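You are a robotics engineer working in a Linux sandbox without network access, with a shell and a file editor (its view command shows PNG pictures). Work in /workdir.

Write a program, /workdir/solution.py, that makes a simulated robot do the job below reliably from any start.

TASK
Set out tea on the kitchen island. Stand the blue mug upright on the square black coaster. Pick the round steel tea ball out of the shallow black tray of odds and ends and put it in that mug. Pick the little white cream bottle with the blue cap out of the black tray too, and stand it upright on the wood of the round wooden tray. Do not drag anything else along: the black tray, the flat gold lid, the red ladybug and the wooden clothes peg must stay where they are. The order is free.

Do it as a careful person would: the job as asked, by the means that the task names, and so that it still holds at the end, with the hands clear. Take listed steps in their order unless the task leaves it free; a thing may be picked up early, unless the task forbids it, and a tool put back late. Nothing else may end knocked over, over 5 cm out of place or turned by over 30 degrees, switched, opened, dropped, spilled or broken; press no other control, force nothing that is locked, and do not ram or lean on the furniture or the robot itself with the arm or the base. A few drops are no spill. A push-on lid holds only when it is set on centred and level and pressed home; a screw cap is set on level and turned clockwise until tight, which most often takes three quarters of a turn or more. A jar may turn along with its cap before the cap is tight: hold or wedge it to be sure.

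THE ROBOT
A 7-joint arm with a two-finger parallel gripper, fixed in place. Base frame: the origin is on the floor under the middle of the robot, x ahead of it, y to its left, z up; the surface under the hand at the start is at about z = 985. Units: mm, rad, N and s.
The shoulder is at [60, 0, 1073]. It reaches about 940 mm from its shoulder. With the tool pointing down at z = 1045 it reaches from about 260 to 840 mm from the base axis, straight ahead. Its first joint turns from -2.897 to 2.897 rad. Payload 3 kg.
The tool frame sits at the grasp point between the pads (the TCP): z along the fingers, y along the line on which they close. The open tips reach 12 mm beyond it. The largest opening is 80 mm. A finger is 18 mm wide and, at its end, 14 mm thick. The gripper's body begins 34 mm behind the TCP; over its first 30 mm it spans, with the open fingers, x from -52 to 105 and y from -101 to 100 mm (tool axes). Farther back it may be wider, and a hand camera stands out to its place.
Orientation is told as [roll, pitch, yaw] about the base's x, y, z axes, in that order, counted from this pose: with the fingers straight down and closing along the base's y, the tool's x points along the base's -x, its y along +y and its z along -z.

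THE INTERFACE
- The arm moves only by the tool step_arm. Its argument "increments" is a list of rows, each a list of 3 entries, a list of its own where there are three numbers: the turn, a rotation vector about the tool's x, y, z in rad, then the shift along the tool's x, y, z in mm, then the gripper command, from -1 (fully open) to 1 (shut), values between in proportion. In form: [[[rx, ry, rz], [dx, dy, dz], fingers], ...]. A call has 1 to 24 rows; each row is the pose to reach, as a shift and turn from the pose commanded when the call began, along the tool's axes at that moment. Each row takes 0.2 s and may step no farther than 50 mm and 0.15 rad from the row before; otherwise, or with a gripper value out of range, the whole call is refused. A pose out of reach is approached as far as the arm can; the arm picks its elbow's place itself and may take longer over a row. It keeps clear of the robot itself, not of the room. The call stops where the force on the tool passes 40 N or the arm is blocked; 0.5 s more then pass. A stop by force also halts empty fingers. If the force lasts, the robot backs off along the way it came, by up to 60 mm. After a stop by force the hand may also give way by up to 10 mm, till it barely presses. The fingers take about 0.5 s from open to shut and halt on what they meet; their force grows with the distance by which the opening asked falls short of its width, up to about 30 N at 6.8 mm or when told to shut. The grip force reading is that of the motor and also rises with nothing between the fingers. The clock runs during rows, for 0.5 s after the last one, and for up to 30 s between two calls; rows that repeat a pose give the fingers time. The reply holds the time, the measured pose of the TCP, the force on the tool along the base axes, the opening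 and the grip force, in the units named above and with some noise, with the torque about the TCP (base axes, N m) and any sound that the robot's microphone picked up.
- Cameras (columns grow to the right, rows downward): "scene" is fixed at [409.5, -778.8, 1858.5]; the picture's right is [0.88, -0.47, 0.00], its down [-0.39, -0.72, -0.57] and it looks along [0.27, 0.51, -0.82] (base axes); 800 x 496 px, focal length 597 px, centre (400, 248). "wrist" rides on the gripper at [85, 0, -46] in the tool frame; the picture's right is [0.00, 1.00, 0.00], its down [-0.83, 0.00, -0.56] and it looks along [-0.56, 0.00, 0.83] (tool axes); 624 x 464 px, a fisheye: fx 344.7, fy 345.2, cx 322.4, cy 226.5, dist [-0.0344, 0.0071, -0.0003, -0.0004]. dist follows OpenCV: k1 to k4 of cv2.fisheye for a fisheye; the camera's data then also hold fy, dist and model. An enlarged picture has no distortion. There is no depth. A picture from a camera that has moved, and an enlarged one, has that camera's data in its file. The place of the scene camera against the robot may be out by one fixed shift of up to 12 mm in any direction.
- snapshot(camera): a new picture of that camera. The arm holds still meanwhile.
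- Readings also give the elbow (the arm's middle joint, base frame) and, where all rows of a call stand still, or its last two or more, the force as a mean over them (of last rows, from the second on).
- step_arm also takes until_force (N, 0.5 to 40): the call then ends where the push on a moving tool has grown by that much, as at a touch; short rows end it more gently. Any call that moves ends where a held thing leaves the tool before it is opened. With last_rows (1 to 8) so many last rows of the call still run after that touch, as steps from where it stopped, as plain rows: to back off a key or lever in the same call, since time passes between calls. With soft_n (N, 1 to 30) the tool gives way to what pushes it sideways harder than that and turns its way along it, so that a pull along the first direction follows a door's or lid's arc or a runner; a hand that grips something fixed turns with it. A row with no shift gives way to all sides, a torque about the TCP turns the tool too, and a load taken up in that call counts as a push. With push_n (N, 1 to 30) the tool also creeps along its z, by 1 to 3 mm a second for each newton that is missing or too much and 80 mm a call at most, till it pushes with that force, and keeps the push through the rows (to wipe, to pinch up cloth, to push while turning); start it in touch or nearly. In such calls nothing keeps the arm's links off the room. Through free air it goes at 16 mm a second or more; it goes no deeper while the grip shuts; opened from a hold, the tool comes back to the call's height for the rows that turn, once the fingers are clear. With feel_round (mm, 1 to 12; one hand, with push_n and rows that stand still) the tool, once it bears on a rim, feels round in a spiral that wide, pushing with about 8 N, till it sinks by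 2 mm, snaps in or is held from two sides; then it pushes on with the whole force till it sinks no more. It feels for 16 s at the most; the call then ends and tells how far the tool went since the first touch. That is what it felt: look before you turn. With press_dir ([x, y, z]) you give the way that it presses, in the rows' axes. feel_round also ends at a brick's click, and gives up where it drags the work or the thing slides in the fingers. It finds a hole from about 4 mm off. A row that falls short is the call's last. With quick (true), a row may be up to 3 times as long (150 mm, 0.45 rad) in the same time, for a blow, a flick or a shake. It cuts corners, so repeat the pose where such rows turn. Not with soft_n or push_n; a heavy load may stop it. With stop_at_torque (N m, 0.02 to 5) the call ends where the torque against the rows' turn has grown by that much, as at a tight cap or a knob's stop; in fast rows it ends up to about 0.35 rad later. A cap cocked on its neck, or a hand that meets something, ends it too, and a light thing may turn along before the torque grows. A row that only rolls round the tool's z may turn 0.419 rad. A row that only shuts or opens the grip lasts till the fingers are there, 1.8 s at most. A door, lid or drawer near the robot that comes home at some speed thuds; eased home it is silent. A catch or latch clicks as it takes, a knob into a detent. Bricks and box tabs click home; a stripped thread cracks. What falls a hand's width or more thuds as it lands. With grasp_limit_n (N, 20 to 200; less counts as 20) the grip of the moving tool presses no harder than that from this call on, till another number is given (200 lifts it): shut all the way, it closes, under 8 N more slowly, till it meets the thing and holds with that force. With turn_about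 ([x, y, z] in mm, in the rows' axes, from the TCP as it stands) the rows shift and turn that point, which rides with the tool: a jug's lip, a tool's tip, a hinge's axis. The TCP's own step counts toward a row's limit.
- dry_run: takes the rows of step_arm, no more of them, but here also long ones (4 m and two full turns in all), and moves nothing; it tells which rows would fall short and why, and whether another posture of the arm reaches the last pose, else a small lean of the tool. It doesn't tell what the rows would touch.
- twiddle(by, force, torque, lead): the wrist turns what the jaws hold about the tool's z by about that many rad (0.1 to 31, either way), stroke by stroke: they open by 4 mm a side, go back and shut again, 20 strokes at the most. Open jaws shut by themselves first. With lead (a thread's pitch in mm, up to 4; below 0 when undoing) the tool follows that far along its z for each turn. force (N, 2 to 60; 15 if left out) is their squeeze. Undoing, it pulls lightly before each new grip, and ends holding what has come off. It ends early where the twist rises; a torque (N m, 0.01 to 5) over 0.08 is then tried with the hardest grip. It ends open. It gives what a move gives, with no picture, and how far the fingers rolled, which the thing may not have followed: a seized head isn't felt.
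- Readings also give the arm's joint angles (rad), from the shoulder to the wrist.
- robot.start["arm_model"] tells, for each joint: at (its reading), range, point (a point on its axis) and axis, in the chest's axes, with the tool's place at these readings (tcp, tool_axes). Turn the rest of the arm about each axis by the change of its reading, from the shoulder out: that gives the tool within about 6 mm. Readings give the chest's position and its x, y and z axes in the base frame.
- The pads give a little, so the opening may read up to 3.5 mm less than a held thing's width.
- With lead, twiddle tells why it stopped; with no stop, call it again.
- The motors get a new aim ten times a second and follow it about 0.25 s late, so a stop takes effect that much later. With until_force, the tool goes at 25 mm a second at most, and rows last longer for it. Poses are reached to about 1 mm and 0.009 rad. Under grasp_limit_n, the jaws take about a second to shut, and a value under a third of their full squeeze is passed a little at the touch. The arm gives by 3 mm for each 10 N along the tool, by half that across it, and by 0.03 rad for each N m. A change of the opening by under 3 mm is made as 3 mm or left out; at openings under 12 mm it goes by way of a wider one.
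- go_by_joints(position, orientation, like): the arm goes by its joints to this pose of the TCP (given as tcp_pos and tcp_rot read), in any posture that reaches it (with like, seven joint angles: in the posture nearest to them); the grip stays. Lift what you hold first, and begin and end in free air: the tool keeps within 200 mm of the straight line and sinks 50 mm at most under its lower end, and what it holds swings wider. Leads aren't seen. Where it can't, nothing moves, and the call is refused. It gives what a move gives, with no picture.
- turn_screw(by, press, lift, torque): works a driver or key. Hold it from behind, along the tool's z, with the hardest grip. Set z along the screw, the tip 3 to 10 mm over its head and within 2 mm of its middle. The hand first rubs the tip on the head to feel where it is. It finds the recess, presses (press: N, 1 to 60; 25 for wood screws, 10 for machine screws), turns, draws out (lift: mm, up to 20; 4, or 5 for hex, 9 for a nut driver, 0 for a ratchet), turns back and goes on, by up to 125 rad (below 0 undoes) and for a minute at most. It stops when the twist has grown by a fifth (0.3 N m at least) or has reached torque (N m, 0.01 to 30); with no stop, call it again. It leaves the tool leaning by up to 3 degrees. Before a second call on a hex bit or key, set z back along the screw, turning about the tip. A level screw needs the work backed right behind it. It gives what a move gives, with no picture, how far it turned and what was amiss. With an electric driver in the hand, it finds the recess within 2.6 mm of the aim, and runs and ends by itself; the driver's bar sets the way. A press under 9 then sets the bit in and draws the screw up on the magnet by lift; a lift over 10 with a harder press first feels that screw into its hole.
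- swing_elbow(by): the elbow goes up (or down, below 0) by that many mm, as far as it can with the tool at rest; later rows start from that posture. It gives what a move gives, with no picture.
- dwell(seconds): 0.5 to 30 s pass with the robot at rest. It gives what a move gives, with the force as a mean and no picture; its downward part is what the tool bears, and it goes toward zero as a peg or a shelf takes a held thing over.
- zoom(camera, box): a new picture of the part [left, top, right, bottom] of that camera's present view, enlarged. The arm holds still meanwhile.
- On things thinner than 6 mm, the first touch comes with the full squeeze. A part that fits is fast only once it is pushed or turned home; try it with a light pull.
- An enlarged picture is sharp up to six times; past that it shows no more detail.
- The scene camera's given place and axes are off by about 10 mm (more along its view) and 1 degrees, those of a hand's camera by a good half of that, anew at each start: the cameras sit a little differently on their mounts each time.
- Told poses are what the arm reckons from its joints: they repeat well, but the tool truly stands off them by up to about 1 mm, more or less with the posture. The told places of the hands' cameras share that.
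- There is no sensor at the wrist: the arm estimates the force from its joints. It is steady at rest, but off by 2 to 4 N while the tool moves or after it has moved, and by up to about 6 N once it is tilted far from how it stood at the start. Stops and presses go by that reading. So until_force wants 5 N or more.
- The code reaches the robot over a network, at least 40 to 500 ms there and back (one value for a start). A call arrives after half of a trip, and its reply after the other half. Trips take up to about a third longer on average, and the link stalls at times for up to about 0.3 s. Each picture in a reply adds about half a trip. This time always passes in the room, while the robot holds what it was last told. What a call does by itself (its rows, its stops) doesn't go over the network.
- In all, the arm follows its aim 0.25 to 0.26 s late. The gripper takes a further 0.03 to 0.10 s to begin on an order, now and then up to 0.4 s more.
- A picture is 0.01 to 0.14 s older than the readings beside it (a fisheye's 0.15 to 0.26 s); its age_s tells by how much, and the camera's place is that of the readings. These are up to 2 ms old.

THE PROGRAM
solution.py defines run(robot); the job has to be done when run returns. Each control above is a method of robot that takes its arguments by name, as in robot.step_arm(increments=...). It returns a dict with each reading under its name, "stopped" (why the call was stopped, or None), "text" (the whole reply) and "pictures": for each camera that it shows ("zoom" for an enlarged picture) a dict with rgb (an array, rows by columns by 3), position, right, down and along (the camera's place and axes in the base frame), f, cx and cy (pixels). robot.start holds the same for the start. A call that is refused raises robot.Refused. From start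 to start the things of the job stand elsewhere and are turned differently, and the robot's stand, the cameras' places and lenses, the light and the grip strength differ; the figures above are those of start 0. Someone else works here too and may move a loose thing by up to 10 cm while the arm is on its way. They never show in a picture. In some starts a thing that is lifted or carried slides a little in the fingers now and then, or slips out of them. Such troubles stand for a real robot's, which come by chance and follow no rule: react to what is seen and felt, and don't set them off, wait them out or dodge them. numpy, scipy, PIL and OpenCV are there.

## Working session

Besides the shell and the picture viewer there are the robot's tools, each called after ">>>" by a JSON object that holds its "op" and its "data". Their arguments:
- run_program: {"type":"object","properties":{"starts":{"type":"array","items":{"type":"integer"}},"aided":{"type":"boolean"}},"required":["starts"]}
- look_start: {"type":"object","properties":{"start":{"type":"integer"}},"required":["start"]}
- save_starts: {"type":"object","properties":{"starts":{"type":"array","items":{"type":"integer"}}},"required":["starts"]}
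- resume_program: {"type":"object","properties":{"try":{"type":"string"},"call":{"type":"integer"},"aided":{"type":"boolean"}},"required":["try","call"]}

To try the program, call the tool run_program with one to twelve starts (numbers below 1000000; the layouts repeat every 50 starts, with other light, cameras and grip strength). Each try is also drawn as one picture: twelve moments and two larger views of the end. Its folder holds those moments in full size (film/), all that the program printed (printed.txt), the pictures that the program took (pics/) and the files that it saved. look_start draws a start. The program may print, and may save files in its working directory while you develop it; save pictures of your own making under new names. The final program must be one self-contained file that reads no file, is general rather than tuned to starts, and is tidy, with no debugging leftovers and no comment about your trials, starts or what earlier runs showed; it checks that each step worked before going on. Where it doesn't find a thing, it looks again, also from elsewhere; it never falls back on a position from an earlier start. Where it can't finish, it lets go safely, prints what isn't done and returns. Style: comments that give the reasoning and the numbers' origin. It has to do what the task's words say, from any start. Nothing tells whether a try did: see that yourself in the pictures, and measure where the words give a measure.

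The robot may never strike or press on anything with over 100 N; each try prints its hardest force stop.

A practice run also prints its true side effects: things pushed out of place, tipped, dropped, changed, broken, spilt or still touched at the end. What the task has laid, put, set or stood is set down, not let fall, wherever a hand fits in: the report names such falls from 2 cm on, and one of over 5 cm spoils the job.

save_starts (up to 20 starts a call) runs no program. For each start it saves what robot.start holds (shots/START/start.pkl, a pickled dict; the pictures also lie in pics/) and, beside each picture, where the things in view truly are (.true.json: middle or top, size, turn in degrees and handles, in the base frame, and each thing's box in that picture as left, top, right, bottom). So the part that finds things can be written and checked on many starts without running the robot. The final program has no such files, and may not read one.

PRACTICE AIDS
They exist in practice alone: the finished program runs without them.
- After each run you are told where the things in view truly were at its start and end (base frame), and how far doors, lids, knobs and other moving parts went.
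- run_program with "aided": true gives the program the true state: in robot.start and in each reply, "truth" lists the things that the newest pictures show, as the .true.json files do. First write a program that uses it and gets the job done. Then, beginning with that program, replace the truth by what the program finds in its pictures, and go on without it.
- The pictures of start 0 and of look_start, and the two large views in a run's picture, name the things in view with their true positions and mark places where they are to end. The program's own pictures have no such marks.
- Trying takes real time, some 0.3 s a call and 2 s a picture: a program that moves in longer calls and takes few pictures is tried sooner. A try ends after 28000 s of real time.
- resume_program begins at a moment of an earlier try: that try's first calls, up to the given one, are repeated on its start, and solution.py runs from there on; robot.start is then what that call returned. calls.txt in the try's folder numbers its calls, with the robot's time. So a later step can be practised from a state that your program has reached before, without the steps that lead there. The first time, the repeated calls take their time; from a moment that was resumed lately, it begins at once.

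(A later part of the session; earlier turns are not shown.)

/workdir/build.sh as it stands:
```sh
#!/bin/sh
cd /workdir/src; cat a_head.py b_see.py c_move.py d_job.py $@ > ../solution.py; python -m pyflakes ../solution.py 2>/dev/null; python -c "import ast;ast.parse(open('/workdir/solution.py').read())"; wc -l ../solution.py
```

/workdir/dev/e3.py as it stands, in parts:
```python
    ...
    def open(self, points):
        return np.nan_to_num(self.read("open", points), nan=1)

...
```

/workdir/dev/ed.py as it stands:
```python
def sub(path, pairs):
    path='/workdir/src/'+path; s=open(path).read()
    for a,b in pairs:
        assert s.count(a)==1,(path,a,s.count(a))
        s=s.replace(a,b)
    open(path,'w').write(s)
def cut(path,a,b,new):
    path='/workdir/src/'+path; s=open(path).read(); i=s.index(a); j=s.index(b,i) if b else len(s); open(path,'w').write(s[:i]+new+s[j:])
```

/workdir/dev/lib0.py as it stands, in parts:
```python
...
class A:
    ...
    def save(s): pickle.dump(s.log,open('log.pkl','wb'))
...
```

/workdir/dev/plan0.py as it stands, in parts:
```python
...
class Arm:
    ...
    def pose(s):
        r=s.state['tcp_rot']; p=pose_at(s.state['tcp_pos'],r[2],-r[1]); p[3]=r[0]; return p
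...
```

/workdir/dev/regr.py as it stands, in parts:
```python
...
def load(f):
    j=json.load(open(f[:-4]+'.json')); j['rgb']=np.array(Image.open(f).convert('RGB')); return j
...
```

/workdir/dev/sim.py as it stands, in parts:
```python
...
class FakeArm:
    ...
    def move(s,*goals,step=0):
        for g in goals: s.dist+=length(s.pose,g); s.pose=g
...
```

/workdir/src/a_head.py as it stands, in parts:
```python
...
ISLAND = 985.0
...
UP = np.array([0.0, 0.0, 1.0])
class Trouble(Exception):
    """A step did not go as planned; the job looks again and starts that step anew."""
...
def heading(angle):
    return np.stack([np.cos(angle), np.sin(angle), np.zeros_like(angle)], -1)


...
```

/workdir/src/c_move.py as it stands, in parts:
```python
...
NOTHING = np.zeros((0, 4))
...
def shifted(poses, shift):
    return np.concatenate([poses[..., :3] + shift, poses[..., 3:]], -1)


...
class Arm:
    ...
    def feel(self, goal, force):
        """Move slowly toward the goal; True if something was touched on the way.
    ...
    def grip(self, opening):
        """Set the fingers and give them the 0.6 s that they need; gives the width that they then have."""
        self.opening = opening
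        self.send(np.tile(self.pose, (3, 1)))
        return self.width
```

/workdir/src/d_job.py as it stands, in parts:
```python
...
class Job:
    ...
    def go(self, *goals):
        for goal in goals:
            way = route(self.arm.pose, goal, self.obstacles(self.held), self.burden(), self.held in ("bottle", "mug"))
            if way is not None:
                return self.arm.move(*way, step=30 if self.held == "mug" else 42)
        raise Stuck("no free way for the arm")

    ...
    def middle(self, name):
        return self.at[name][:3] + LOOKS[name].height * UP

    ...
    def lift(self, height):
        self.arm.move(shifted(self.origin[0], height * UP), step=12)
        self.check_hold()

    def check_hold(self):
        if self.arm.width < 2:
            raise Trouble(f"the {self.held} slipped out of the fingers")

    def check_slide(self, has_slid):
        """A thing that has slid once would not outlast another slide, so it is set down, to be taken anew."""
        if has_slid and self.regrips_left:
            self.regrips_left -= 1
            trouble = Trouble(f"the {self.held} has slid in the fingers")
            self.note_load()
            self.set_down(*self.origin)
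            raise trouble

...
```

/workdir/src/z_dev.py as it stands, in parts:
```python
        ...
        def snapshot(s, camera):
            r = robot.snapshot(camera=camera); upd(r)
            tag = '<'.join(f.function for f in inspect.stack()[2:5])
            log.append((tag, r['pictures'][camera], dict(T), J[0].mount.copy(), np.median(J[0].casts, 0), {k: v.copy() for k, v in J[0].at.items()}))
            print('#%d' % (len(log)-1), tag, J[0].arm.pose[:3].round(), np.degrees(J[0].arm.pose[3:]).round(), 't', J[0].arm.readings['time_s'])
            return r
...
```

>>> {"op": "run_program", "data": {"starts": [32,33,34,35,36,37,38,39,40]}}

```text
start 32: the program ran to its end; ended at 264 s after 116 calls; force stops 0; side effects: none; picture: runs/037_start32/film.png
truly, at the start (base frame, mm): mug middle [53.0, 436.0, 1031.0], turned -70.0 degrees; slate coaster middle [465.0, 215.0, 1020.0], turned -119.0 degrees; tea ball middle [359.0, 528.0, 1009.0], turned -135.0 degrees; miniature bottle middle [307.0, 462.0, 1051.0], turned -135.0 degrees; wooden turntable tray middle [549.0, 152.0, 1002.0], turned -139.0 degrees; canning lid middle [402.0, 572.0, 990.0], turned -135.0 degrees; ladybug magnet middle [350.0, 480.0, 998.0], turned -135.0 degrees; clothes peg middle [291.0, 518.0, 994.0], turned -135.0 degrees; black drip tray middle [359.0, 528.0, 997.0], turned -135.0 degrees; dried flower bunch middle [493.0, 110.0, 1182.0], turned -139.0 degrees; orange vase middle [493.0, 110.0, 1107.0], turned -139.0 degrees
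truly, at the end (base frame, mm): mug middle [480.0, 203.0, 1070.0], turned -41.0 degrees; slate coaster middle [465.0, 215.0, 1020.0], turned -119.0 degrees; tea ball middle [468.0, 215.0, 1050.0], turned -103.0 degrees; miniature bottle middle [580.0, 32.0, 1078.0], turned -135.0 degrees; wooden turntable tray middle [549.0, 152.0, 1002.0], turned -139.0 degrees; canning lid middle [402.0, 572.0, 990.0], turned -135.0 degrees; ladybug magnet middle [350.0, 480.0, 998.0], turned -135.0 degrees; clothes peg middle [291.0, 518.0, 994.0], turned -135.0 degrees; black drip tray middle [359.0, 528.0, 997.0], turned -135.0 degrees; dried flower bunch middle [493.0, 110.0, 1182.0], turned -139.0 degrees; orange vase middle [493.0, 110.0, 1107.0], turned -139.0 degrees; jar candle middle [598.0, 141.0, 1063.0], turned -139.0 degrees
Trouble: the ball is no longer where it was
Tea is set out.

start 33: the program ran to its end; ended at 244 s after 101 calls; force stops 0; side effects: none; picture: runs/037_start33/film.png
truly, at the start (base frame, mm): mug middle [574.0, 619.0, 1031.0], turned 29.0 degrees; slate coaster middle [291.0, 623.0, 1020.0], turned 61.0 degrees; tea ball middle [397.0, 310.0, 1009.0], turned 45.0 degrees; miniature bottle middle [449.0, 375.0, 1051.0], turned 45.0 degrees; wooden turntable tray middle [207.0, 686.0, 1002.0], turned 41.0 degrees; canning lid middle [354.0, 266.0, 990.0], turned 45.0 degrees; ladybug magnet middle [406.0, 358.0, 998.0], turned 45.0 degrees; clothes peg middle [465.0, 320.0, 994.0], turned 45.0 degrees; black drip tray middle [397.0, 310.0, 997.0], turned 45.0 degrees; dried flower bunch middle [263.0, 728.0, 1182.0], turned 41.0 degrees; orange vase middle [263.0, 728.0, 1107.0], turned 41.0 degrees; jar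 candle middle [158.0, 696.0, 1063.0], turned 41.0 degrees
truly, at the end (base frame, mm): mug middle [303.0, 636.0, 1070.0], turned 47.0 degrees; slate coaster middle [291.0, 623.0, 1020.0], turned 61.0 degrees; tea ball middle [291.0, 626.0, 1050.0], turned 58.0 degrees; miniature bottle middle [157.0, 586.0, 1078.0], turned 45.0 degrees; wooden turntable tray middle [207.0, 686.0, 1002.0], turned 41.0 degrees; canning lid middle [354.0, 266.0, 990.0], turned 45.0 degrees; ladybug magnet middle [406.0, 358.0, 998.0], turned 45.0 degrees; clothes peg middle [465.0, 320.0, 994.0], turned 45.0 degrees; black drip tray middle [397.0, 310.0, 997.0], turned 45.0 degrees; dried flower bunch middle [263.0, 728.0, 1182.0], turned 41.0 degrees
Tea is set out.

start 34: the program ran to its end; ended at 1171 s after 410 calls; force stops 0; side effects: none; picture: runs/037_start34/film.png
truly, at the start (base frame, mm): mug middle [594.0, 639.0, 1031.0], turned -48.0 degrees; slate coaster middle [262.0, 582.0, 1020.0], turned 61.0 degrees; tea ball middle [368.0, 269.0, 1009.0], turned 45.0 degrees; miniature bottle middle [420.0, 335.0, 1051.0], turned 45.0 degrees; wooden turntable tray middle [178.0, 646.0, 1002.0], turned 41.0 degrees; canning lid middle [325.0, 226.0, 990.0], turned 45.0 degrees; ladybug magnet middle [377.0, 317.0, 998.0], turned 45.0 degrees; clothes peg middle [436.0, 280.0, 994.0], turned 45.0 degrees; black drip tray middle [368.0, 269.0, 997.0], turned 45.0 degrees; jar candle middle [129.0, 656.0, 1063.0], turned 41.0 degrees; dried flower bunch middle [234.0, 688.0, 1182.0], turned 41.0 degrees; orange vase middle [234.0, 688.0, 1107.0], turned 41.0 degrees; woven place mat middle [199.0, 637.0, 986.0], turned 41.0 degrees
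truly, at the end (base frame, mm): mug middle [280.0, 588.0, 1070.0], turned 13.0 degrees; slate coaster middle [263.0, 584.0, 1020.0], turned 61.0 degrees; tea ball middle [251.0, 589.0, 1047.0], turned 29.0 degrees; miniature bottle middle [138.0, 545.0, 1078.0], turned 46.0 degrees; wooden turntable tray middle [178.0, 647.0, 1002.0], turned 41.0 degrees; canning lid middle [325.0, 226.0, 990.0], turned 45.0 degrees; ladybug magnet middle [377.0, 317.0, 998.0], turned 45.0 degrees; clothes peg middle [436.0, 280.0, 994.0], turned 45.0 degrees; black drip tray middle [368.0, 269.0, 997.0], turned 45.0 degrees; dried flower bunch middle [234.0, 689.0, 1182.0], turned 41.0 degrees
Trouble: the ball is not to be seen
Trouble: the fingers met something on their way to the mug
Trouble: the fingers met something on their way to the mug
Trouble: the fingers met something on their way to the mug
Trouble: the fingers met something on their way to the mug
Trouble: the fingers met something on their way to the mug
Trouble: the fingers met something on their way to the mug
Trouble: the fingers met something on their way to the mug
Trouble: the fingers met something on their way to the mug
Trouble: the fingers met something on their way to the mug
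Trouble: the fingers met something on their way to the mug
Trouble: the fingers met something on their way to the mug
Trouble: the fingers met something on their way to the mug
Trouble: the arm was stopped: stopped in row 8: the held thing left the tool; the commanded pose is now the measured one
Trouble: the arm was stopped: stopped in row 5: the held thing left the tool; the commanded pose is now the measured one
Trouble: the ball is no longer where it was
Trouble: the arm was stopped: stopped in row 6: the held thing left the tool; the commanded pose is now the measured one
Trouble: the arm was stopped: stopped in row 5: the held thing left the tool; the commanded pose is now the measured one
Trouble: the arm was stopped: stopped in row 6: the held thing left the tool; the commanded pose is now the measured one
Trouble: the arm was stopped: stopped in row 6: the held thing left the tool; the commanded pose is now the measured one
Tea is set out.

start 35: the program ran to its end; ended at 312 s after 132 calls; force stops 0; side effects: none; picture: runs/037_start35/film.png
truly, at the start (base frame, mm): mug middle [715.0, 601.0, 1031.0], turned -64.0 degrees; slate coaster middle [276.0, 638.0, 1020.0], turned 61.0 degrees; tea ball middle [382.0, 325.0, 1009.0], turned 45.0 degrees; miniature bottle middle [433.0, 391.0, 1051.0], turned 45.0 degrees; wooden turntable tray middle [191.0, 701.0, 1002.0], turned 41.0 degrees; canning lid middle [338.0, 281.0, 990.0], turned 45.0 degrees; ladybug magnet middle [390.0, 373.0, 998.0], turned 45.0 degrees; clothes peg middle [449.0, 336.0, 994.0], turned 45.0 degrees; black drip tray middle [382.0, 325.0, 997.0], turned 45.0 degrees; dried flower bunch middle [248.0, 744.0, 1182.0], turned 41.0 degrees; jar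 candle middle [143.0, 712.0, 1063.0], turned 41.0 degrees; orange vase middle [248.0, 744.0, 1107.0], turned 41.0 degrees; woven place mat middle [212.0, 693.0, 986.0], turned 41.0 degrees
truly, at the end (base frame, mm): mug middle [293.0, 629.0, 1070.0], turned -24.0 degrees; slate coaster middle [276.0, 638.0, 1020.0], turned 61.0 degrees; tea ball middle [275.0, 626.0, 1048.0], turned 117.0 degrees; miniature bottle middle [119.0, 612.0, 1078.0], turned 50.0 degrees; wooden turntable tray middle [192.0, 702.0, 1002.0], turned 41.0 degrees; canning lid middle [338.0, 281.0, 990.0], turned 45.0 degrees; ladybug magnet middle [390.0, 373.0, 998.0], turned 45.0 degrees; clothes peg middle [449.0, 336.0, 994.0], turned 45.0 degrees; black drip tray middle [382.0, 325.0, 997.0], turned 45.0 degrees; dried flower bunch middle [248.0, 744.0, 1182.0], turned 41.0 degrees
Trouble: the arm was stopped: stopped in row 6: the held thing left the tool; the commanded pose is now the measured one
Trouble: the bottle has slid in the fingers
Tea is set out.

start 36: the program ran to its end; ended at 249 s after 107 calls; force stops 0; side effects: none; picture: runs/037_start36/film.png
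truly, at the start (base frame, mm): mug middle [568.0, 297.0, 1031.0], turned 176.0 degrees; slate coaster middle [238.0, 628.0, 1020.0], turned 61.0 degrees; tea ball middle [344.0, 315.0, 1009.0], turned 45.0 degrees; miniature bottle middle [395.0, 381.0, 1051.0], turned 45.0 degrees; wooden turntable tray middle [153.0, 692.0, 1002.0], turned 41.0 degrees; canning lid middle [300.0, 271.0, 990.0], turned 45.0 degrees; ladybug magnet middle [352.0, 363.0, 998.0], turned 45.0 degrees; clothes peg middle [411.0, 326.0, 994.0], turned 45.0 degrees; black drip tray middle [344.0, 315.0, 997.0], turned 45.0 degrees
truly, at the end (base frame, mm): mug middle [218.0, 631.0, 1070.0], turned 175.0 degrees; slate coaster middle [237.0, 628.0, 1020.0], turned 61.0 degrees; tea ball middle [236.0, 630.0, 1050.0], turned 44.0 degrees; miniature bottle middle [102.0, 591.0, 1078.0], turned 45.0 degrees; wooden turntable tray middle [153.0, 692.0, 1002.0], turned 41.0 degrees; canning lid middle [300.0, 271.0, 990.0], turned 45.0 degrees; ladybug magnet middle [352.0, 363.0, 998.0], turned 45.0 degrees; clothes peg middle [411.0, 326.0, 994.0], turned 45.0 degrees; black drip tray middle [344.0, 315.0, 997.0], turned 45.0 degrees; dried flower bunch middle [209.0, 734.0, 1182.0], turned 41.0 degrees
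Tea is set out.

start 37: the program ran to its end; ended at 236 s after 106 calls; force stops 0; side effects: none; picture: runs/037_start37/film.png
truly, at the start (base frame, mm): mug middle [537.0, 719.0, 1031.0], turned 174.0 degrees; slate coaster middle [129.0, 785.0, 1020.0], turned 61.0 degrees; tea ball middle [235.0, 472.0, 1009.0], turned 45.0 degrees; miniature bottle middle [287.0, 537.0, 1051.0], turned 45.0 degrees; wooden turntable tray middle [45.0, 848.0, 1002.0], turned 41.0 degrees; canning lid middle [192.0, 428.0, 990.0], turned 45.0 degrees; ladybug magnet middle [244.0, 520.0, 998.0], turned 45.0 degrees; clothes peg middle [303.0, 482.0, 994.0], turned 45.0 degrees; black drip tray middle [235.0, 472.0, 997.0], turned 45.0 degrees; jar candle middle [-4.0, 858.0, 1063.0], turned 41.0 degrees; dried flower bunch middle [101.0, 890.0, 1182.0], turned 41.0 degrees
truly, at the end (base frame, mm): mug middle [111.0, 784.0, 1070.0], turned -176.0 degrees; slate coaster middle [129.0, 785.0, 1020.0], turned 61.0 degrees; tea ball middle [120.0, 784.0, 1048.0], turned 94.0 degrees; miniature bottle middle [-5.0, 748.0, 1078.0], turned 45.0 degrees; wooden turntable tray middle [45.0, 848.0, 1002.0], turned 41.0 degrees; canning lid middle [192.0, 428.0, 990.0], turned 45.0 degrees; ladybug magnet middle [244.0, 520.0, 998.0], turned 45.0 degrees; clothes peg middle [303.0, 482.0, 994.0], turned 45.0 degrees; black drip tray middle [235.0, 472.0, 997.0], turned 45.0 degrees
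Tea is set out.

start 38: the program ran to its end; ended at 250 s after 117 calls; force stops 0; side effects: none; picture: runs/037_start38/film.png
truly, at the start (base frame, mm): mug middle [571.0, -242.0, 1031.0], turned 9.0 degrees; slate coaster middle [533.0, 226.0, 1020.0], turned 16.0 degrees; tea ball middle [392.0, -71.0, 1009.0], turned 0.0 degrees; miniature bottle middle [475.0, -61.0, 1051.0], turned 0.0 degrees; wooden turntable tray middle [518.0, 331.0, 1002.0], turned -4.0 degrees; canning lid middle [331.0, -70.0, 990.0], turned 0.0 degrees; ladybug magnet middle [432.0, -43.0, 998.0], turned -1.0 degrees; clothes peg middle [447.0, -111.0, 994.0], turned 0.0 degrees; black drip tray middle [393.0, -71.0, 997.0], turned 0.0 degrees; dried flower bunch middle [588.0, 321.0, 1182.0], turned -4.0 degrees
truly, at the end (base frame, mm): mug middle [552.0, 230.0, 1070.0], turned 9.0 degrees; slate coaster middle [533.0, 227.0, 1020.0], turned 16.0 degrees; tea ball middle [529.0, 212.0, 1052.0], turned 20.0 degrees; miniature bottle middle [419.0, 290.0, 1078.0], turned -1.0 degrees; wooden turntable tray middle [518.0, 331.0, 1002.0], turned -4.0 degrees; canning lid middle [331.0, -70.0, 990.0], turned 0.0 degrees; ladybug magnet middle [432.0, -43.0, 998.0], turned -1.0 degrees; clothes peg middle [447.0, -111.0, 994.0], turned 0.0 degrees; black drip tray middle [393.0, -71.0, 997.0], turned 0.0 degrees; dried flower bunch middle [588.0, 321.0, 1182.0], turned -4.0 degrees; orange vase middle [588.0, 321.0, 1107.0], turned -4.0 degrees; jar candle middle [491.0, 373.0, 1063.0], turned -4.0 degrees
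Trouble: the arm was stopped: stopped in row 4: the held thing left the tool; the commanded pose is now the measured one
Tea is set out.

start 39: the program ran to its end; ended at 449 s after 199 calls; force stops 0; side effects: none; picture: runs/037_start39/film.png
truly, at the start (base frame, mm): mug middle [543.0, 462.0, 1031.0], turned -137.0 degrees; slate coaster middle [282.0, 632.0, 1020.0], turned 61.0 degrees; tea ball middle [388.0, 319.0, 1009.0], turned 45.0 degrees; miniature bottle middle [440.0, 385.0, 1051.0], turned 45.0 degrees; wooden turntable tray middle [198.0, 695.0, 1002.0], turned 41.0 degrees; canning lid middle [344.0, 275.0, 990.0], turned 45.0 degrees; ladybug magnet middle [397.0, 367.0, 998.0], turned 45.0 degrees; clothes peg middle [455.0, 329.0, 994.0], turned 45.0 degrees; black drip tray middle [388.0, 319.0, 997.0], turned 45.0 degrees
truly, at the end (base frame, mm): mug middle [267.0, 622.0, 1070.0], turned -140.0 degrees; slate coaster middle [282.0, 632.0, 1020.0], turned 61.0 degrees; tea ball middle [283.0, 633.0, 1050.0], turned 43.0 degrees; miniature bottle middle [156.0, 595.0, 1078.0], turned 49.0 degrees; wooden turntable tray middle [198.0, 695.0, 1002.0], turned 41.0 degrees; canning lid middle [344.0, 275.0, 990.0], turned 45.0 degrees; ladybug magnet middle [393.0, 360.0, 998.0], turned 45.0 degrees; clothes peg middle [455.0, 329.0, 994.0], turned 45.0 degrees; black drip tray middle [388.0, 319.0, 997.0], turned 45.0 degrees; dried flower bunch middle [254.0, 737.0, 1182.0], turned 41.0 degrees
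truly, parts that move: right island drawer slides from 0 (shut) to 360 (open) mm: 0 at the start, 0 to 0 on the way, 0 at the end
Trouble: the bottle has slid in the fingers
Trouble: the arm was stopped: stopped in row 5: the held thing left the tool; the commanded pose is now the measured one
Trouble: the arm was stopped: stopped in row 6: the held thing left the tool; the commanded pose is now the measured one
Trouble: the ball is no longer where it was
Trouble: the mug has slid in the fingers
Trouble: the mug has slid in the fingers
Trouble: the mug has slid in the fingers
Tea is set out.

start 40: the program ran to its end; ended at 236 s after 105 calls; force stops 0; side effects: none; picture: runs/037_start40/film.png
truly, at the start (base frame, mm): mug middle [790.0, 510.0, 1031.0], turned 57.0 degrees; slate coaster middle [332.0, 652.0, 1020.0], turned 61.0 degrees; tea ball middle [438.0, 339.0, 1009.0], turned 45.0 degrees; miniature bottle middle [489.0, 404.0, 1051.0], turned 45.0 degrees; wooden turntable tray middle [247.0, 715.0, 1002.0], turned 41.0 degrees; canning lid middle [394.0, 295.0, 990.0], turned 45.0 degrees; ladybug magnet middle [446.0, 387.0, 998.0], turned 45.0 degrees; clothes peg middle [505.0, 349.0, 994.0], turned 45.0 degrees; black drip tray middle [438.0, 339.0, 997.0], turned 45.0 degrees
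truly, at the end (base frame, mm): mug middle [316.0, 662.0, 1070.0], turned 147.0 degrees; slate coaster middle [331.0, 651.0, 1020.0], turned 61.0 degrees; tea ball middle [334.0, 641.0, 1048.0], turned 159.0 degrees; miniature bottle middle [199.0, 616.0, 1078.0], turned 45.0 degrees; wooden turntable tray middle [247.0, 715.0, 1002.0], turned 41.0 degrees; canning lid middle [394.0, 295.0, 990.0], turned 45.0 degrees; ladybug magnet middle [446.0, 387.0, 998.0], turned 45.0 degrees; clothes peg middle [505.0, 349.0, 994.0], turned 45.0 degrees; black drip tray middle [438.0, 339.0, 997.0], turned 45.0 degrees; dried flower bunch middle [303.0, 757.0, 1182.0], turned 41.0 degrees
Tea is set out.
```

View /workdir/runs/037_start34/film.png

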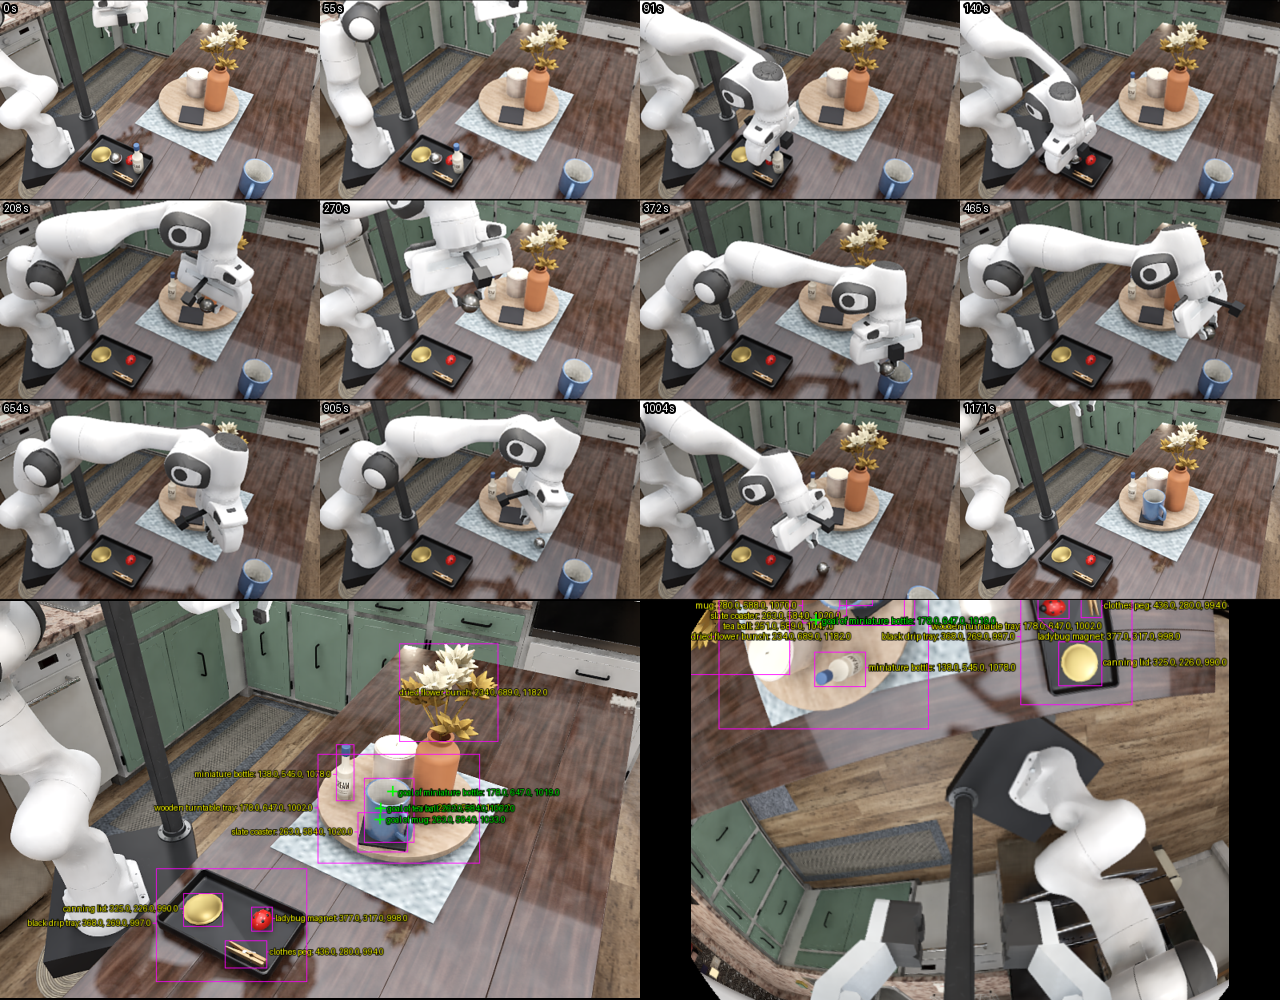

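```bash
cd /workdir; python - <<'E'
import glob, json, numpy as np
for f in sorted(glob.glob('runs/037_start34/pics/*_wrist.json'))[:45]:
    j=json.load(open(f)); p=np.array(j['position']); a=np.array(j['along'])
    print(f[-14:-11], p.round(), a.round(2), end=' | ')
E
echo; grep snapshot runs/037_start34/calls.txt | head -45 | awk '{printf "%s:%s ",$1,$2}'
```

```text
000 [ -96.  386. 1316.] [ 0.56  0.   -0.83] | 003 [ 346.  218. 1335.] [ 0.05 -0.06 -1.  ] | 006 [ 308.  216. 1275.] [ 0.43  0.36 -0.83] | 009 [ 390.  238. 1284.] [-0.26  0.32 -0.91] | 012 [ 427.  316. 1275.] [-0.31 -0.26 -0.91] | 015 [ 411.  413. 1395.] [-0.44  0.78 -0.43] | 019 [ 105.  633. 1360.] [-0.07 -0.01 -1.  ] | 022 [ 164.  576. 1359.] [-0.02 -0.06 -1.  ] | 025 [ 590.  654. 1290.] [-0.06 -0.05 -1.  ] | 027 [ 413.  331. 1316.] [-0.05 -0.05 -1.  ] | 031 [ 353.  280. 1195.] [ 0.44  0.36 -0.83] | 036 [ 354.  280. 1197.] [ 0.43  0.36 -0.83] | 047 [ 130.  549. 1342.] [-0.21  0.13 -0.97] | 049 [ 574.  649. 1291.] [-0.05 -0.04 -1.  ] | 052 [ 362.  266. 1220.] [-0.22 -0.12 -0.97] | 056 [ 302.  214. 1118.] [ 0.43  0.36 -0.83] | 063 [ 505.  586. 1134.] [ 0.66  0.55 -0.51] | 081 [ 573.  648. 1288.] [-0.06 -0.03 -1.  ] | 083 [ 576.  643. 1290.] [-0.05 -0.05 -1.  ] | 085 [ 573.  643. 1282.] [-0.04 -0.06 -1.  ] | 089 [ 384.  578. 1276.] [ 0.76  0.28 -0.58] | 091 [ 629.  362. 1268.] [-0.15  0.89 -0.43] | 095 [ 502.  604. 1443.] [-0.07 -0.03 -1.  ] | 100 [ 308.  536. 1216.] [-0.06 -0.04 -1.  ] | 104 [ 360.  569. 1309.] [ 0.76  0.28 -0.59] | 106 [ 578.  242. 1375.] [ 0.    0.9  -0.43] | 110 [ 498.  601. 1462.] [-0.06 -0.03 -1.  ] | 112 [ 239.  544. 1232.] [-0.04 -0.06 -1.  ] | 115 [ 576.  644. 1289.] [-0.05 -0.06 -1.  ] | 118 [ 476.  611. 1128.] [ 0.81  0.01 -0.58] | 125 [ 302.  568. 1232.] [ 0.07 -0.03 -1.  ] |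 129 [ 573.  646. 1288.] [-0.07 -0.04 -1.  ] | 133 [ 476.  611. 1129.] [ 0.81  0.   -0.58] | 139 [ 302.  567. 1231.] [ 0.08 -0.02 -1.  ] | 143 [ 573.  647. 1288.] [-0.06 -0.04 -1.  ] | 146 [ 476.  612. 1128.] [ 0.81  0.   -0.58] | 153 [ 302.  568. 1232.] [ 0.07 -0.02 -1.  ] | 157 [ 573.  646. 1289.] [-0.07 -0.03 -1.  ] | 160 [ 476.  611. 1129.] [ 0.81  0.01 -0.58] | 167 [ 303.  566. 1232.] [ 0.07 -0.02 -1.  ] | 170 [ 574.  646. 1290.] [-0.07 -0.03 -1.  ] | 174 [ 476.  613. 1128.] [ 0.81 -0.   -0.58] | 180 [ 302.  568. 1232.] [ 0.07 -0.03 -1.  ] | 184 [ 573.  646. 1289.] [-0.06 -0.03 -1.  ] | 187 [ 476.  612. 1128.] [ 0.81  0.   -0.58] | 
2:18.3 4:25.2 6:30.4 8:35.4 10:46.6 13:56.8 15:63.9 17:70.9 19:75.3 22:86.8 26:95.6 34:115.5 36:121.5 38:126.0 41:135.5 46:148.5 60:195.6 62:198.6 64:201.1 67:213.5 69:219.3 72:230.3 76:242.2 79:253.7 81:260.7 84:273.7 86:281.3 88:286.0 91:298.7 97:310.0 100:322.4 103:334.7 109:345.8 112:358.0 115:370.2 121:381.3 124:393.3 127:405.6 133:416.7 136:428.9 139:441.1 145:452.4 148:464.9 151:477.0 157:488.1 
```

```bash
cd /workdir; sed -n 44,62p runs/037_start34/calls.txt | tr '\n' ';'; ls runs/037_start34/pics | sed -n '30,44p' | tr '\n' ' '; python - <<'E'
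from PIL import Image
d='runs/037_start34/pics/%s_wrist.png'
im=Image.new('RGB',(1248,928))
for i,f in enumerate(['056','063','081','118']): im.paste(Image.open(d%f),((i%2)*624,(i//2)*464))
im.save('dev/m1.png')
E
```

```text
44 144.1 s step_arm;45 148.2 s step_arm;46 148.5 s snapshot;47 153.5 s step_arm;48 154.7 s step_arm;49 156.5 s step_arm;50 157.8 s step_arm;51 164.1 s step_arm;52 166.5 s step_arm;53 172.9 s step_arm;54 174.5 s step_arm;55 180.8 s step_arm;56 182.4 s step_arm;57 185.1 s step_arm;58 191.1 s step_arm;59 195.2 s step_arm;60 195.6 s snapshot;61 198.3 s step_arm;62 198.6 s snapshot;049_wrist.png 052_wrist.json 052_wrist.png 056_wrist.json 056_wrist.png 063_wrist.json 063_wrist.png 081_wrist.json 081_wrist.png 083_wrist.json 083_wrist.png 085_wrist.json 085_wrist.png 089_wrist.json 089_wrist.png 
```

View /workdir/dev/m1.png

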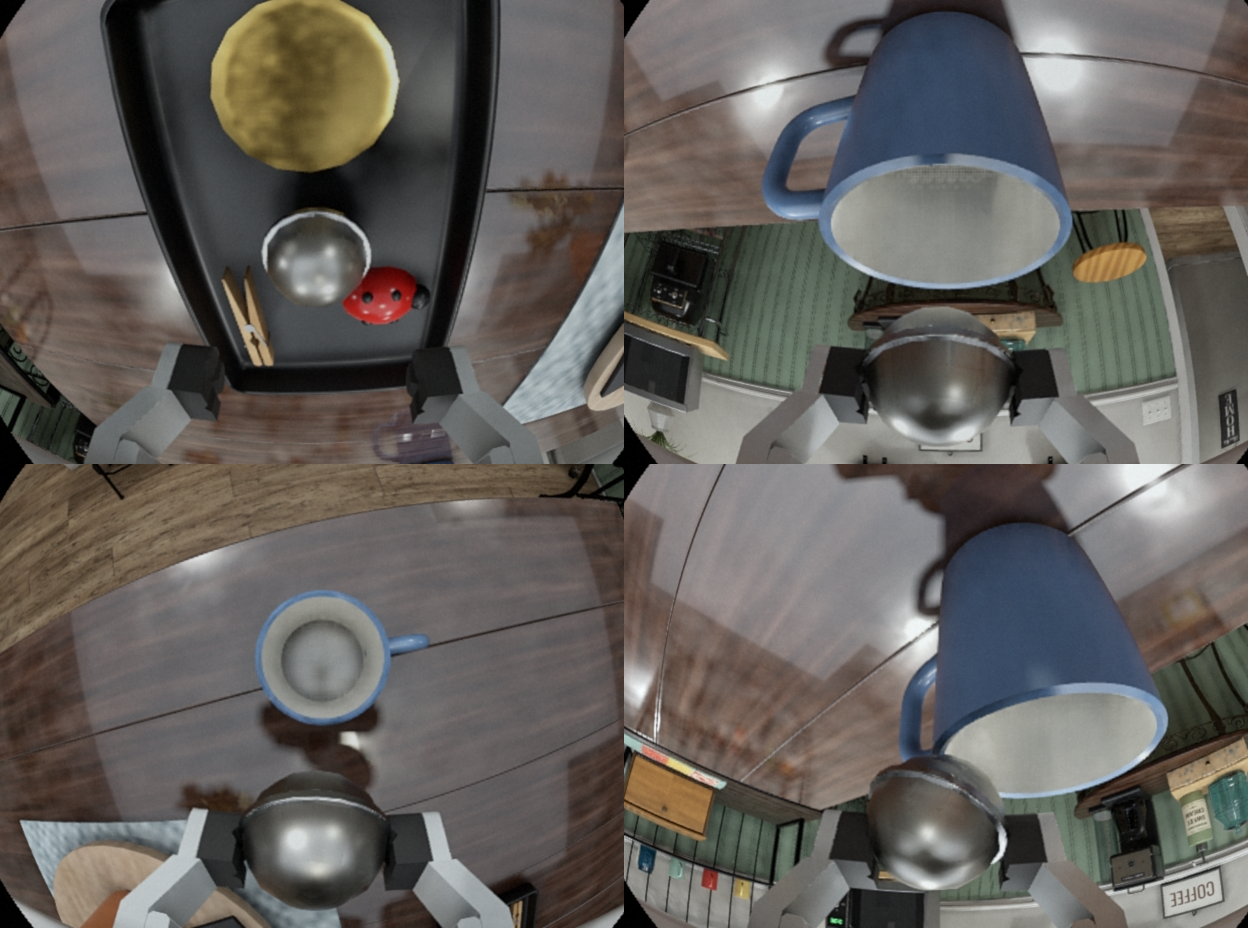

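```bash
cd /workdir; python - <<'E'
import glob,pickle,numpy as np
for f in sorted(glob.glob('runs/03[1-5]_*/moves.pkl')):
    mv=pickle.load(open(f,'rb'))
    for i,(p0,k,r) in enumerate(mv):
        g=40*(1-k['increments'][0][2])
        if abs(g-45)<.01 and i and abs(40*(1-mv[i-1][1]['increments'][0][2]))<.01:
            seq=[]
            for j in range(i,i+6):
                gj=40*(1-mv[j][1]['increments'][0][2])
                if len(mv[j][1]['increments'])!=3 or np.any([x[1] for x in mv[j][1]['increments']]): break
                seq.append('%.0f>%.1f'%(gj,mv[j][2]['gripper_width']))
            print(f[5:-10],'lean %2.0f z %.0f w %.1f'%(-np.degrees(p0[4]),p0[2],mv[i-1][2]['gripper_width']),' '.join(seq),'F',np.round(r['ft_force']))
E
cat > src/x6.py <<'E'


def experiment(robot):
    job = Job(robot); arm = job.arm
    print('pose', arm.pose[:3], np.degrees(arm.pose[3:]).round(), 'w', arm.width, robot.start['ft_force'])
    arm.opening = 0
    for n in range(6):
        w = arm.grip(47); print('opened', w, arm.readings['finger_force'])
        robot.snapshot(camera='wrist')
        w = arm.grip(26); print('shut', w)
        if w < 31: break
        arm.move(shifted(arm.pose, 2 * UP))
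    arm.move(shifted(arm.pose, 70 * UP), step=15)
E
./build.sh x6.py z_dev.py
```

```text
031_start310 lean 40 z 1080 w 36.0 45>42.7 26>26.2 F [3. 0. 1.]
032_start107 lean  0 z 1091 w 40.5 45>44.5 26>25.5 F [ 1. -1. -0.]
032_start112 lean 20 z 1094 w 42.8 45>44.9 26>25.8 F [-1.  1.  1.]
032_start114 lean -0 z 1074 w 40.5 45>42.8 26>25.8 F [ 0. -2. -2.]
032_start15 lean -0 z 1074 w 39.9 45>42.4 26>26.5 F [1. 0. 0.]
032_start213 lean  5 z 1080 w 40.4 45>43.1 26>26.1 F [ 2. -0. -1.]
032_start269 lean 45 z 1083 w 40.5 45>42.8 26>26.4 F [2. 2. 2.]
032_start310 lean 40 z 1080 w 39.6 45>42.7 26>25.7 F [2. 1. 3.]
032_start359 lean 40 z 1084 w 40.5 45>42.5 26>25.6 F [-1. -2. -2.]
032_start360 lean 40 z 1083 w 40.2 45>43.5 26>26.2 F [ 2. -0.  2.]
032_start368 lean 45 z 1084 w 39.7 45>43.1 26>26.0 F [-0. -0. -0.]
032_start410 lean 40 z 1082 w 40.3 45>43.5 26>26.5 F [1. 3. 0.]
032_start60 lean 40 z 1085 w 40.3 45>43.7 26>25.7 F [-2. -0. -0.]
033_start107 lean  0 z 1073 w 40.2 45>42.8 26>25.8 F [ 0. -1. -1.]
033_start112 lean 20 z 1077 w 40.5 45>42.0 26>26.5 F [ 0.  0. -0.]
033_start310 lean 40 z 1082 w 39.8 45>43.5 26>25.7 F [2. 2. 4.]
033_start360 lean 40 z 1084 w 40.5 45>43.2 26>26.2 F [2. 1. 1.]
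033_start410 lean 40 z 1083 w 40.3 45>43.5 26>26.2 F [-0.  3. -0.]
033_start451 lean 30 z 1080 w 39.8 45>42.8 26>26.0 F [ 1. -1.  0.]
033_start453 lean 10 z 1075 w 40.6 45>42.3 26>26.3 F [ 2. -2. -2.]
033_start457 lean -0 z 1073 w 40.6 45>42.3 26>26.2 F [ 0. -1.  0.]
033_start461 lean -0 z 1074 w 39.7 45>42.5 26>26.4 F [ 1. -1.  1.]
033_start463 lean  5 z 1074 w 37.4 45>41.9 26>25.9 F [ 1.  0. -1.]
033_start466 lean -0 z 1091 w 40.5 45>44.5 26>26.5 F [0. 0. 1.]
033_start468 lean 45 z 1083 w 40.2 45>43.3 26>25.7 F [ 1. -1.  2.]
035_start107 lean -0 z 1092 w 40.5 45>45.5 26>26.5 F [ 1.  1. -2.]
035_start112 lean 20 z 1093 w 43.5 45>45.4 26>26.5 F [1. 0. 0.]
035_start310 lean 40 z 1081 w 37.1 45>42.7 26>25.7 F [0. 0. 1.]
035_start360 lean 40 z 1083 w 40.2 45>43.2 26>26.2 F [ 3. -1. -0.]
035_start463 lean  5 z 1080 w 39.4 45>43.0 26>26.3 F [ 0. -2. -1.]
035_start468 lean 45 z 1081 w 37.1 45>41.7 26>26.5 F [ 0. -0. -4.]
035_start501 lean 30 z 1079 w 35.0 45>41.0 26>26.2 F [-1. -0.  0.]
035_start505 lean  5 z 1079 w 40.3 45>43.4 26>26.5 F [1. 0. 1.]
035_start509 lean 40 z 1084 w 40.3 45>43.5 26>26.2 F [ 1. -3. -2.]
035_start514 lean -0 z 1071 w 36.3 45>42.2 26>26.2 F [-2.  2.  2.]
035_start516 lean -0 z 1091 w 40.7 45>44.5 26>26.6 F [ 0. -1. -1.]
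1437 ../solution.py
```

>>> {"op": "resume_program", "data": {"try": "037_start34", "call": 50, "aided": true}}

```text
start 34: the program ran to its end; ended at 158 s after 0 calls; force stops 0; side effects: mug is still touched; tea ball is still touched; picture: runs/038_start34/film.png
truly, at the start (base frame, mm): mug middle [594.0, 639.0, 1031.0], turned -48.0 degrees; slate coaster middle [262.0, 582.0, 1020.0], turned 61.0 degrees; tea ball middle [368.0, 269.0, 1009.0], turned 45.0 degrees; miniature bottle middle [420.0, 335.0, 1051.0], turned 45.0 degrees; wooden turntable tray middle [178.0, 646.0, 1002.0], turned 41.0 degrees; canning lid middle [325.0, 226.0, 990.0], turned 45.0 degrees; ladybug magnet middle [377.0, 317.0, 998.0], turned 45.0 degrees; clothes peg middle [436.0, 280.0, 994.0], turned 45.0 degrees; black drip tray middle [368.0, 269.0, 997.0], turned 45.0 degrees; jar candle middle [129.0, 656.0, 1063.0], turned 41.0 degrees; dried flower bunch middle [234.0, 688.0, 1182.0], turned 41.0 degrees; orange vase middle [234.0, 688.0, 1107.0], turned 41.0 degrees; woven place mat middle [199.0, 637.0, 986.0], turned 41.0 degrees
truly, at the end (base frame, mm): mug middle [594.0, 638.0, 1032.0], turned -48.0 degrees; slate coaster middle [262.0, 582.0, 1020.0], turned 61.0 degrees; tea ball middle [581.0, 652.0, 1071.0], turned 45.0 degrees; miniature bottle middle [137.0, 545.0, 1078.0], turned 46.0 degrees; wooden turntable tray middle [178.0, 646.0, 1002.0], turned 41.0 degrees; canning lid middle [325.0, 226.0, 990.0], turned 45.0 degrees; ladybug magnet middle [377.0, 317.0, 998.0], turned 45.0 degrees; clothes peg middle [436.0, 280.0, 994.0], turned 45.0 degrees; black drip tray middle [368.0, 269.0, 997.0], turned 45.0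 degrees; orange vase middle [234.0, 688.0, 1107.0], turned 41.0 degrees; woven place mat middle [199.0, 637.0, 986.0], turned 41.0 degrees; dried flower bunch middle [234.0, 688.0, 1182.0], turned 41.0 degrees
truly, parts that move: right island drawer slides from 0 (shut) to 360 (open) mm: 0 at the start, 0 to 0 on the way, 0 at the end; left island drawer slides from 0 (shut) to 360 (open) mm: 0 at the start, 0 to 0 on the way, 0 at the end
```

```bash
cd /workdir; cat runs/038_start34/out.txt | cut -c1-200 | tail -20
```

```text
Traceback (most recent call last):
  File "solution.py", line 1433, in run
    try: globals().get('experiment', _run)(R())
         ~~~~~~~~~~~~~~~~~~~~~~~~~~~~~~~~~^^^^^
  File "solution.py", line 1345, in experiment
    job = Job(robot); arm = job.arm
  File "solution.py", line 1393, in init2
    def init2(s, r): J.append(s); init(s, r)
                                  ~~~~^^^^^^
  File "solution.py", line 732, in __init__
    self.casts = [colour_cast(robot.start["pictures"]["wrist"]["rgb"])]
                              ~~~~~~~~~~~~~~~~~~~~~~~^^^^^^^^^
KeyError: 'wrist'
cpu 0 mount [0. 0. 0. 0. 0. 0.]
```

```bash
cd /workdir/dev; python - <<'E'
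from ed import *
sub('d_job.py',[("""        self.check_hold()
        # The fingers fit into the mouth up to their knuckles; from there the ball has to be let go.
        if self.arm.feel(shifted(over, -66 * UP), 5):
            self.arm.move(shifted(self.arm.pose, 2 * UP))
        self.check_hold()
        if self.arm.pose[2] > self.middle("mug")[2] + 20:
            raise Trouble("the ball does not go into the mug")
        for opening in (45, 50, 56):        # no wider than it takes, or the fingers push on the mug
            self.arm.grip(opening)
            if self.arm.grip(26) < 31:
                break
        self.held, self.load, self.ball_rides = None, NOTHING, True
        self.arm.move(over, step=15)
""","""        self.lower_into_mug(over)

    def lower_into_mug(self, over):
        \"\"\"Bring the ball down as far as the fingers fit into the mouth, which is to their knuckles, and let go.

        In there they open to 43 mm at the most, just the flange's width. If that doesn't free the ball, it is let
        go with the tips just over the rim.
        \"\"\"
        self.check_hold()
        if self.arm.feel(shifted(over, -66 * UP), 5):
            self.arm.move(shifted(self.arm.pose, 2 * UP))
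        self.check_hold()
        if self.arm.pose[2] > self.middle("mug")[2] + 20:
            raise Trouble("the ball does not go into the mug")
        if not self.frees_ball(45):         # no wider, or the fingers push hard on the mug
            self.arm.move(shifted(over, -28 * UP), step=5)
            if not self.frees_ball(50):
                raise Trouble("the ball does not come out of the fingers")
        self.held, self.load, self.ball_rides = None, NOTHING, True
        self.arm.move(over, step=15)

    def frees_ball(self, opening):
        \"\"\"Open the fingers, then feel whether the ball is gone: gripped anyhow, it reads 35 mm or more.\"\"\"
        self.arm.grip(opening)
        return self.arm.grip(26) < 31
""")])
E
cd ..; cat > src/x6.py <<'E'


def experiment(robot):
    job = Job(robot); arm = job.arm
    o = [o for o in robot.start['truth'] if o['name'] == 'mug'][0]; y = np.radians(o['yaw'])
    job.at['mug'] = np.r_[np.array(o['centre'][:2]) - 19.5 * heading(y)[:2], ISLAND, y]
    print('pose', arm.pose[:3], np.degrees(arm.pose[3:]).round(), 'w', arm.width, job.at)
    arm.opening = 0; job.held = 'ball'
    job.lower_into_mug(arm.pose.copy())
    robot.snapshot(camera='wrist')
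E
./build.sh x6.py z_dev.py
```

```text
1446 ../solution.py
```

>>> {"op": "resume_program", "data": {"try": "037_start34", "call": 46, "aided": true}}

```text
start 34: the program ran to its end; ended at 175 s after 11 calls; force stops 0; side effects: none; picture: runs/039_start34/film.png
truly, at the start (base frame, mm): mug middle [594.0, 639.0, 1031.0], turned -48.0 degrees; slate coaster middle [262.0, 582.0, 1020.0], turned 61.0 degrees; tea ball middle [368.0, 269.0, 1009.0], turned 45.0 degrees; miniature bottle middle [420.0, 335.0, 1051.0], turned 45.0 degrees; wooden turntable tray middle [178.0, 646.0, 1002.0], turned 41.0 degrees; canning lid middle [325.0, 226.0, 990.0], turned 45.0 degrees; ladybug magnet middle [377.0, 317.0, 998.0], turned 45.0 degrees; clothes peg middle [436.0, 280.0, 994.0], turned 45.0 degrees; black drip tray middle [368.0, 269.0, 997.0], turned 45.0 degrees; jar candle middle [129.0, 656.0, 1063.0], turned 41.0 degrees; dried flower bunch middle [234.0, 688.0, 1182.0], turned 41.0 degrees; orange vase middle [234.0, 688.0, 1107.0], turned 41.0 degrees; woven place mat middle [199.0, 637.0, 986.0], turned 41.0 degrees
truly, at the end (base frame, mm): mug middle [595.0, 637.0, 1031.0], turned -50.0 degrees; slate coaster middle [262.0, 582.0, 1020.0], turned 61.0 degrees; tea ball middle [593.0, 652.0, 1011.0], turned 61.0 degrees; miniature bottle middle [137.0, 545.0, 1078.0], turned 46.0 degrees; wooden turntable tray middle [178.0, 646.0, 1002.0], turned 41.0 degrees; canning lid middle [325.0, 226.0, 990.0], turned 45.0 degrees; ladybug magnet middle [377.0, 317.0, 998.0], turned 45.0 degrees; clothes peg middle [436.0, 280.0, 994.0], turned 45.0 degrees; black drip tray middle [368.0, 269.0, 997.0], turned 45.0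 degrees; orange vase middle [234.0, 688.0, 1107.0], turned 41.0 degrees; dried flower bunch middle [234.0, 688.0, 1182.0], turned 41.0 degrees; woven place mat middle [199.0, 637.0, 986.0], turned 41.0 degrees
truly, parts that move: right island drawer slides from 0 (shut) to 360 (open) mm: 0 at the start, 0 to 0 on the way, 0 at the end; left island drawer slides from 0 (shut) to 360 (open) mm: 0 at the start, 0 to 0 on the way, 0 at the end
```

```bash
cd /workdir; cat runs/039_start34/out.txt | cut -c1-200 | tail -20
```

```text
pose [ 579.9  649.2 1126.9] [  0. -25.  40.] w 40.5 {'mug': array([ 5.80951953e+02,  6.53491324e+02,  9.85000000e+02, -8.37758041e-01])}
    arm [580.2, 650.0, 1076.9] w 40.1 F [2.0, 1.7, 0.2] stopped in row 19: the force on the tool changed by as much 
    arm [580.3, 649.6, 1076.8] w 40.1 F [2.3, 2.4, -1.7] stopped in row 4: the force on the tool changed by as much a
    arm [581.0, 649.7, 1077.4] w 40.5 F [1.5, 1.3, -4.7] 
    arm [580.2, 649.4, 1081.3] w 40.1 F [0.6, 1.9, -1.8] 
    arm [580.6, 649.5, 1096.4] w 50.0 F [2.0, 1.0, -1.8] 
    arm [580.6, 649.5, 1096.4] w 26.0 F [2.1, 1.0, -1.8] 
   ~ ball [  11.    1. -110.] z 991.0 tilt 0
#0 run<<module><_run_code [ 579.  649. 1127.] [  0. -25.  40.] t 173.8
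cpu 0 mount [0. 0. 0. 0. 0. 0.]
```

```bash
cd /workdir; python - <<'E'
import glob, json, numpy as np
from PIL import Image
sel=[]
for f in sorted(glob.glob('runs/037_start34/pics/*_wrist.json'))[60:]:
    j=json.load(open(f)); p=np.array(j['position']); a=np.array(j['along'])
    if p[2]<1120 and p[2]>1085: print(f[-14:-11], p.round(), a.round(2)); sel.append(f[:-5]+'.png')
im=Image.new('RGB',(1248,696))
for i,f in enumerate(sel[:9]): im.paste(Image.open(f).resize((416,309)).crop((0,50,416,282)),((i%3)*416,(i//3)*232))
im.save('dev/m1.png')
E
```

```text
306 [ 278.  598. 1107.] [ 0.56  0.28 -0.78]
322 [ 276.  606. 1108.] [ 0.56  0.29 -0.78]
333 [ 275.  604. 1109.] [ 0.56  0.29 -0.78]
375 [ 450.  400. 1114.] [ 0.36  0.43 -0.83]
391 [ 410.  405. 1114.] [ 0.36  0.44 -0.82]
406 [ 459.  435. 1114.] [ 0.36  0.43 -0.83]
412 [ 614.  588. 1096.] [ 0.63  0.75 -0.19]
429 [ 606.  575. 1094.] [ 0.33  0.93 -0.17]
```

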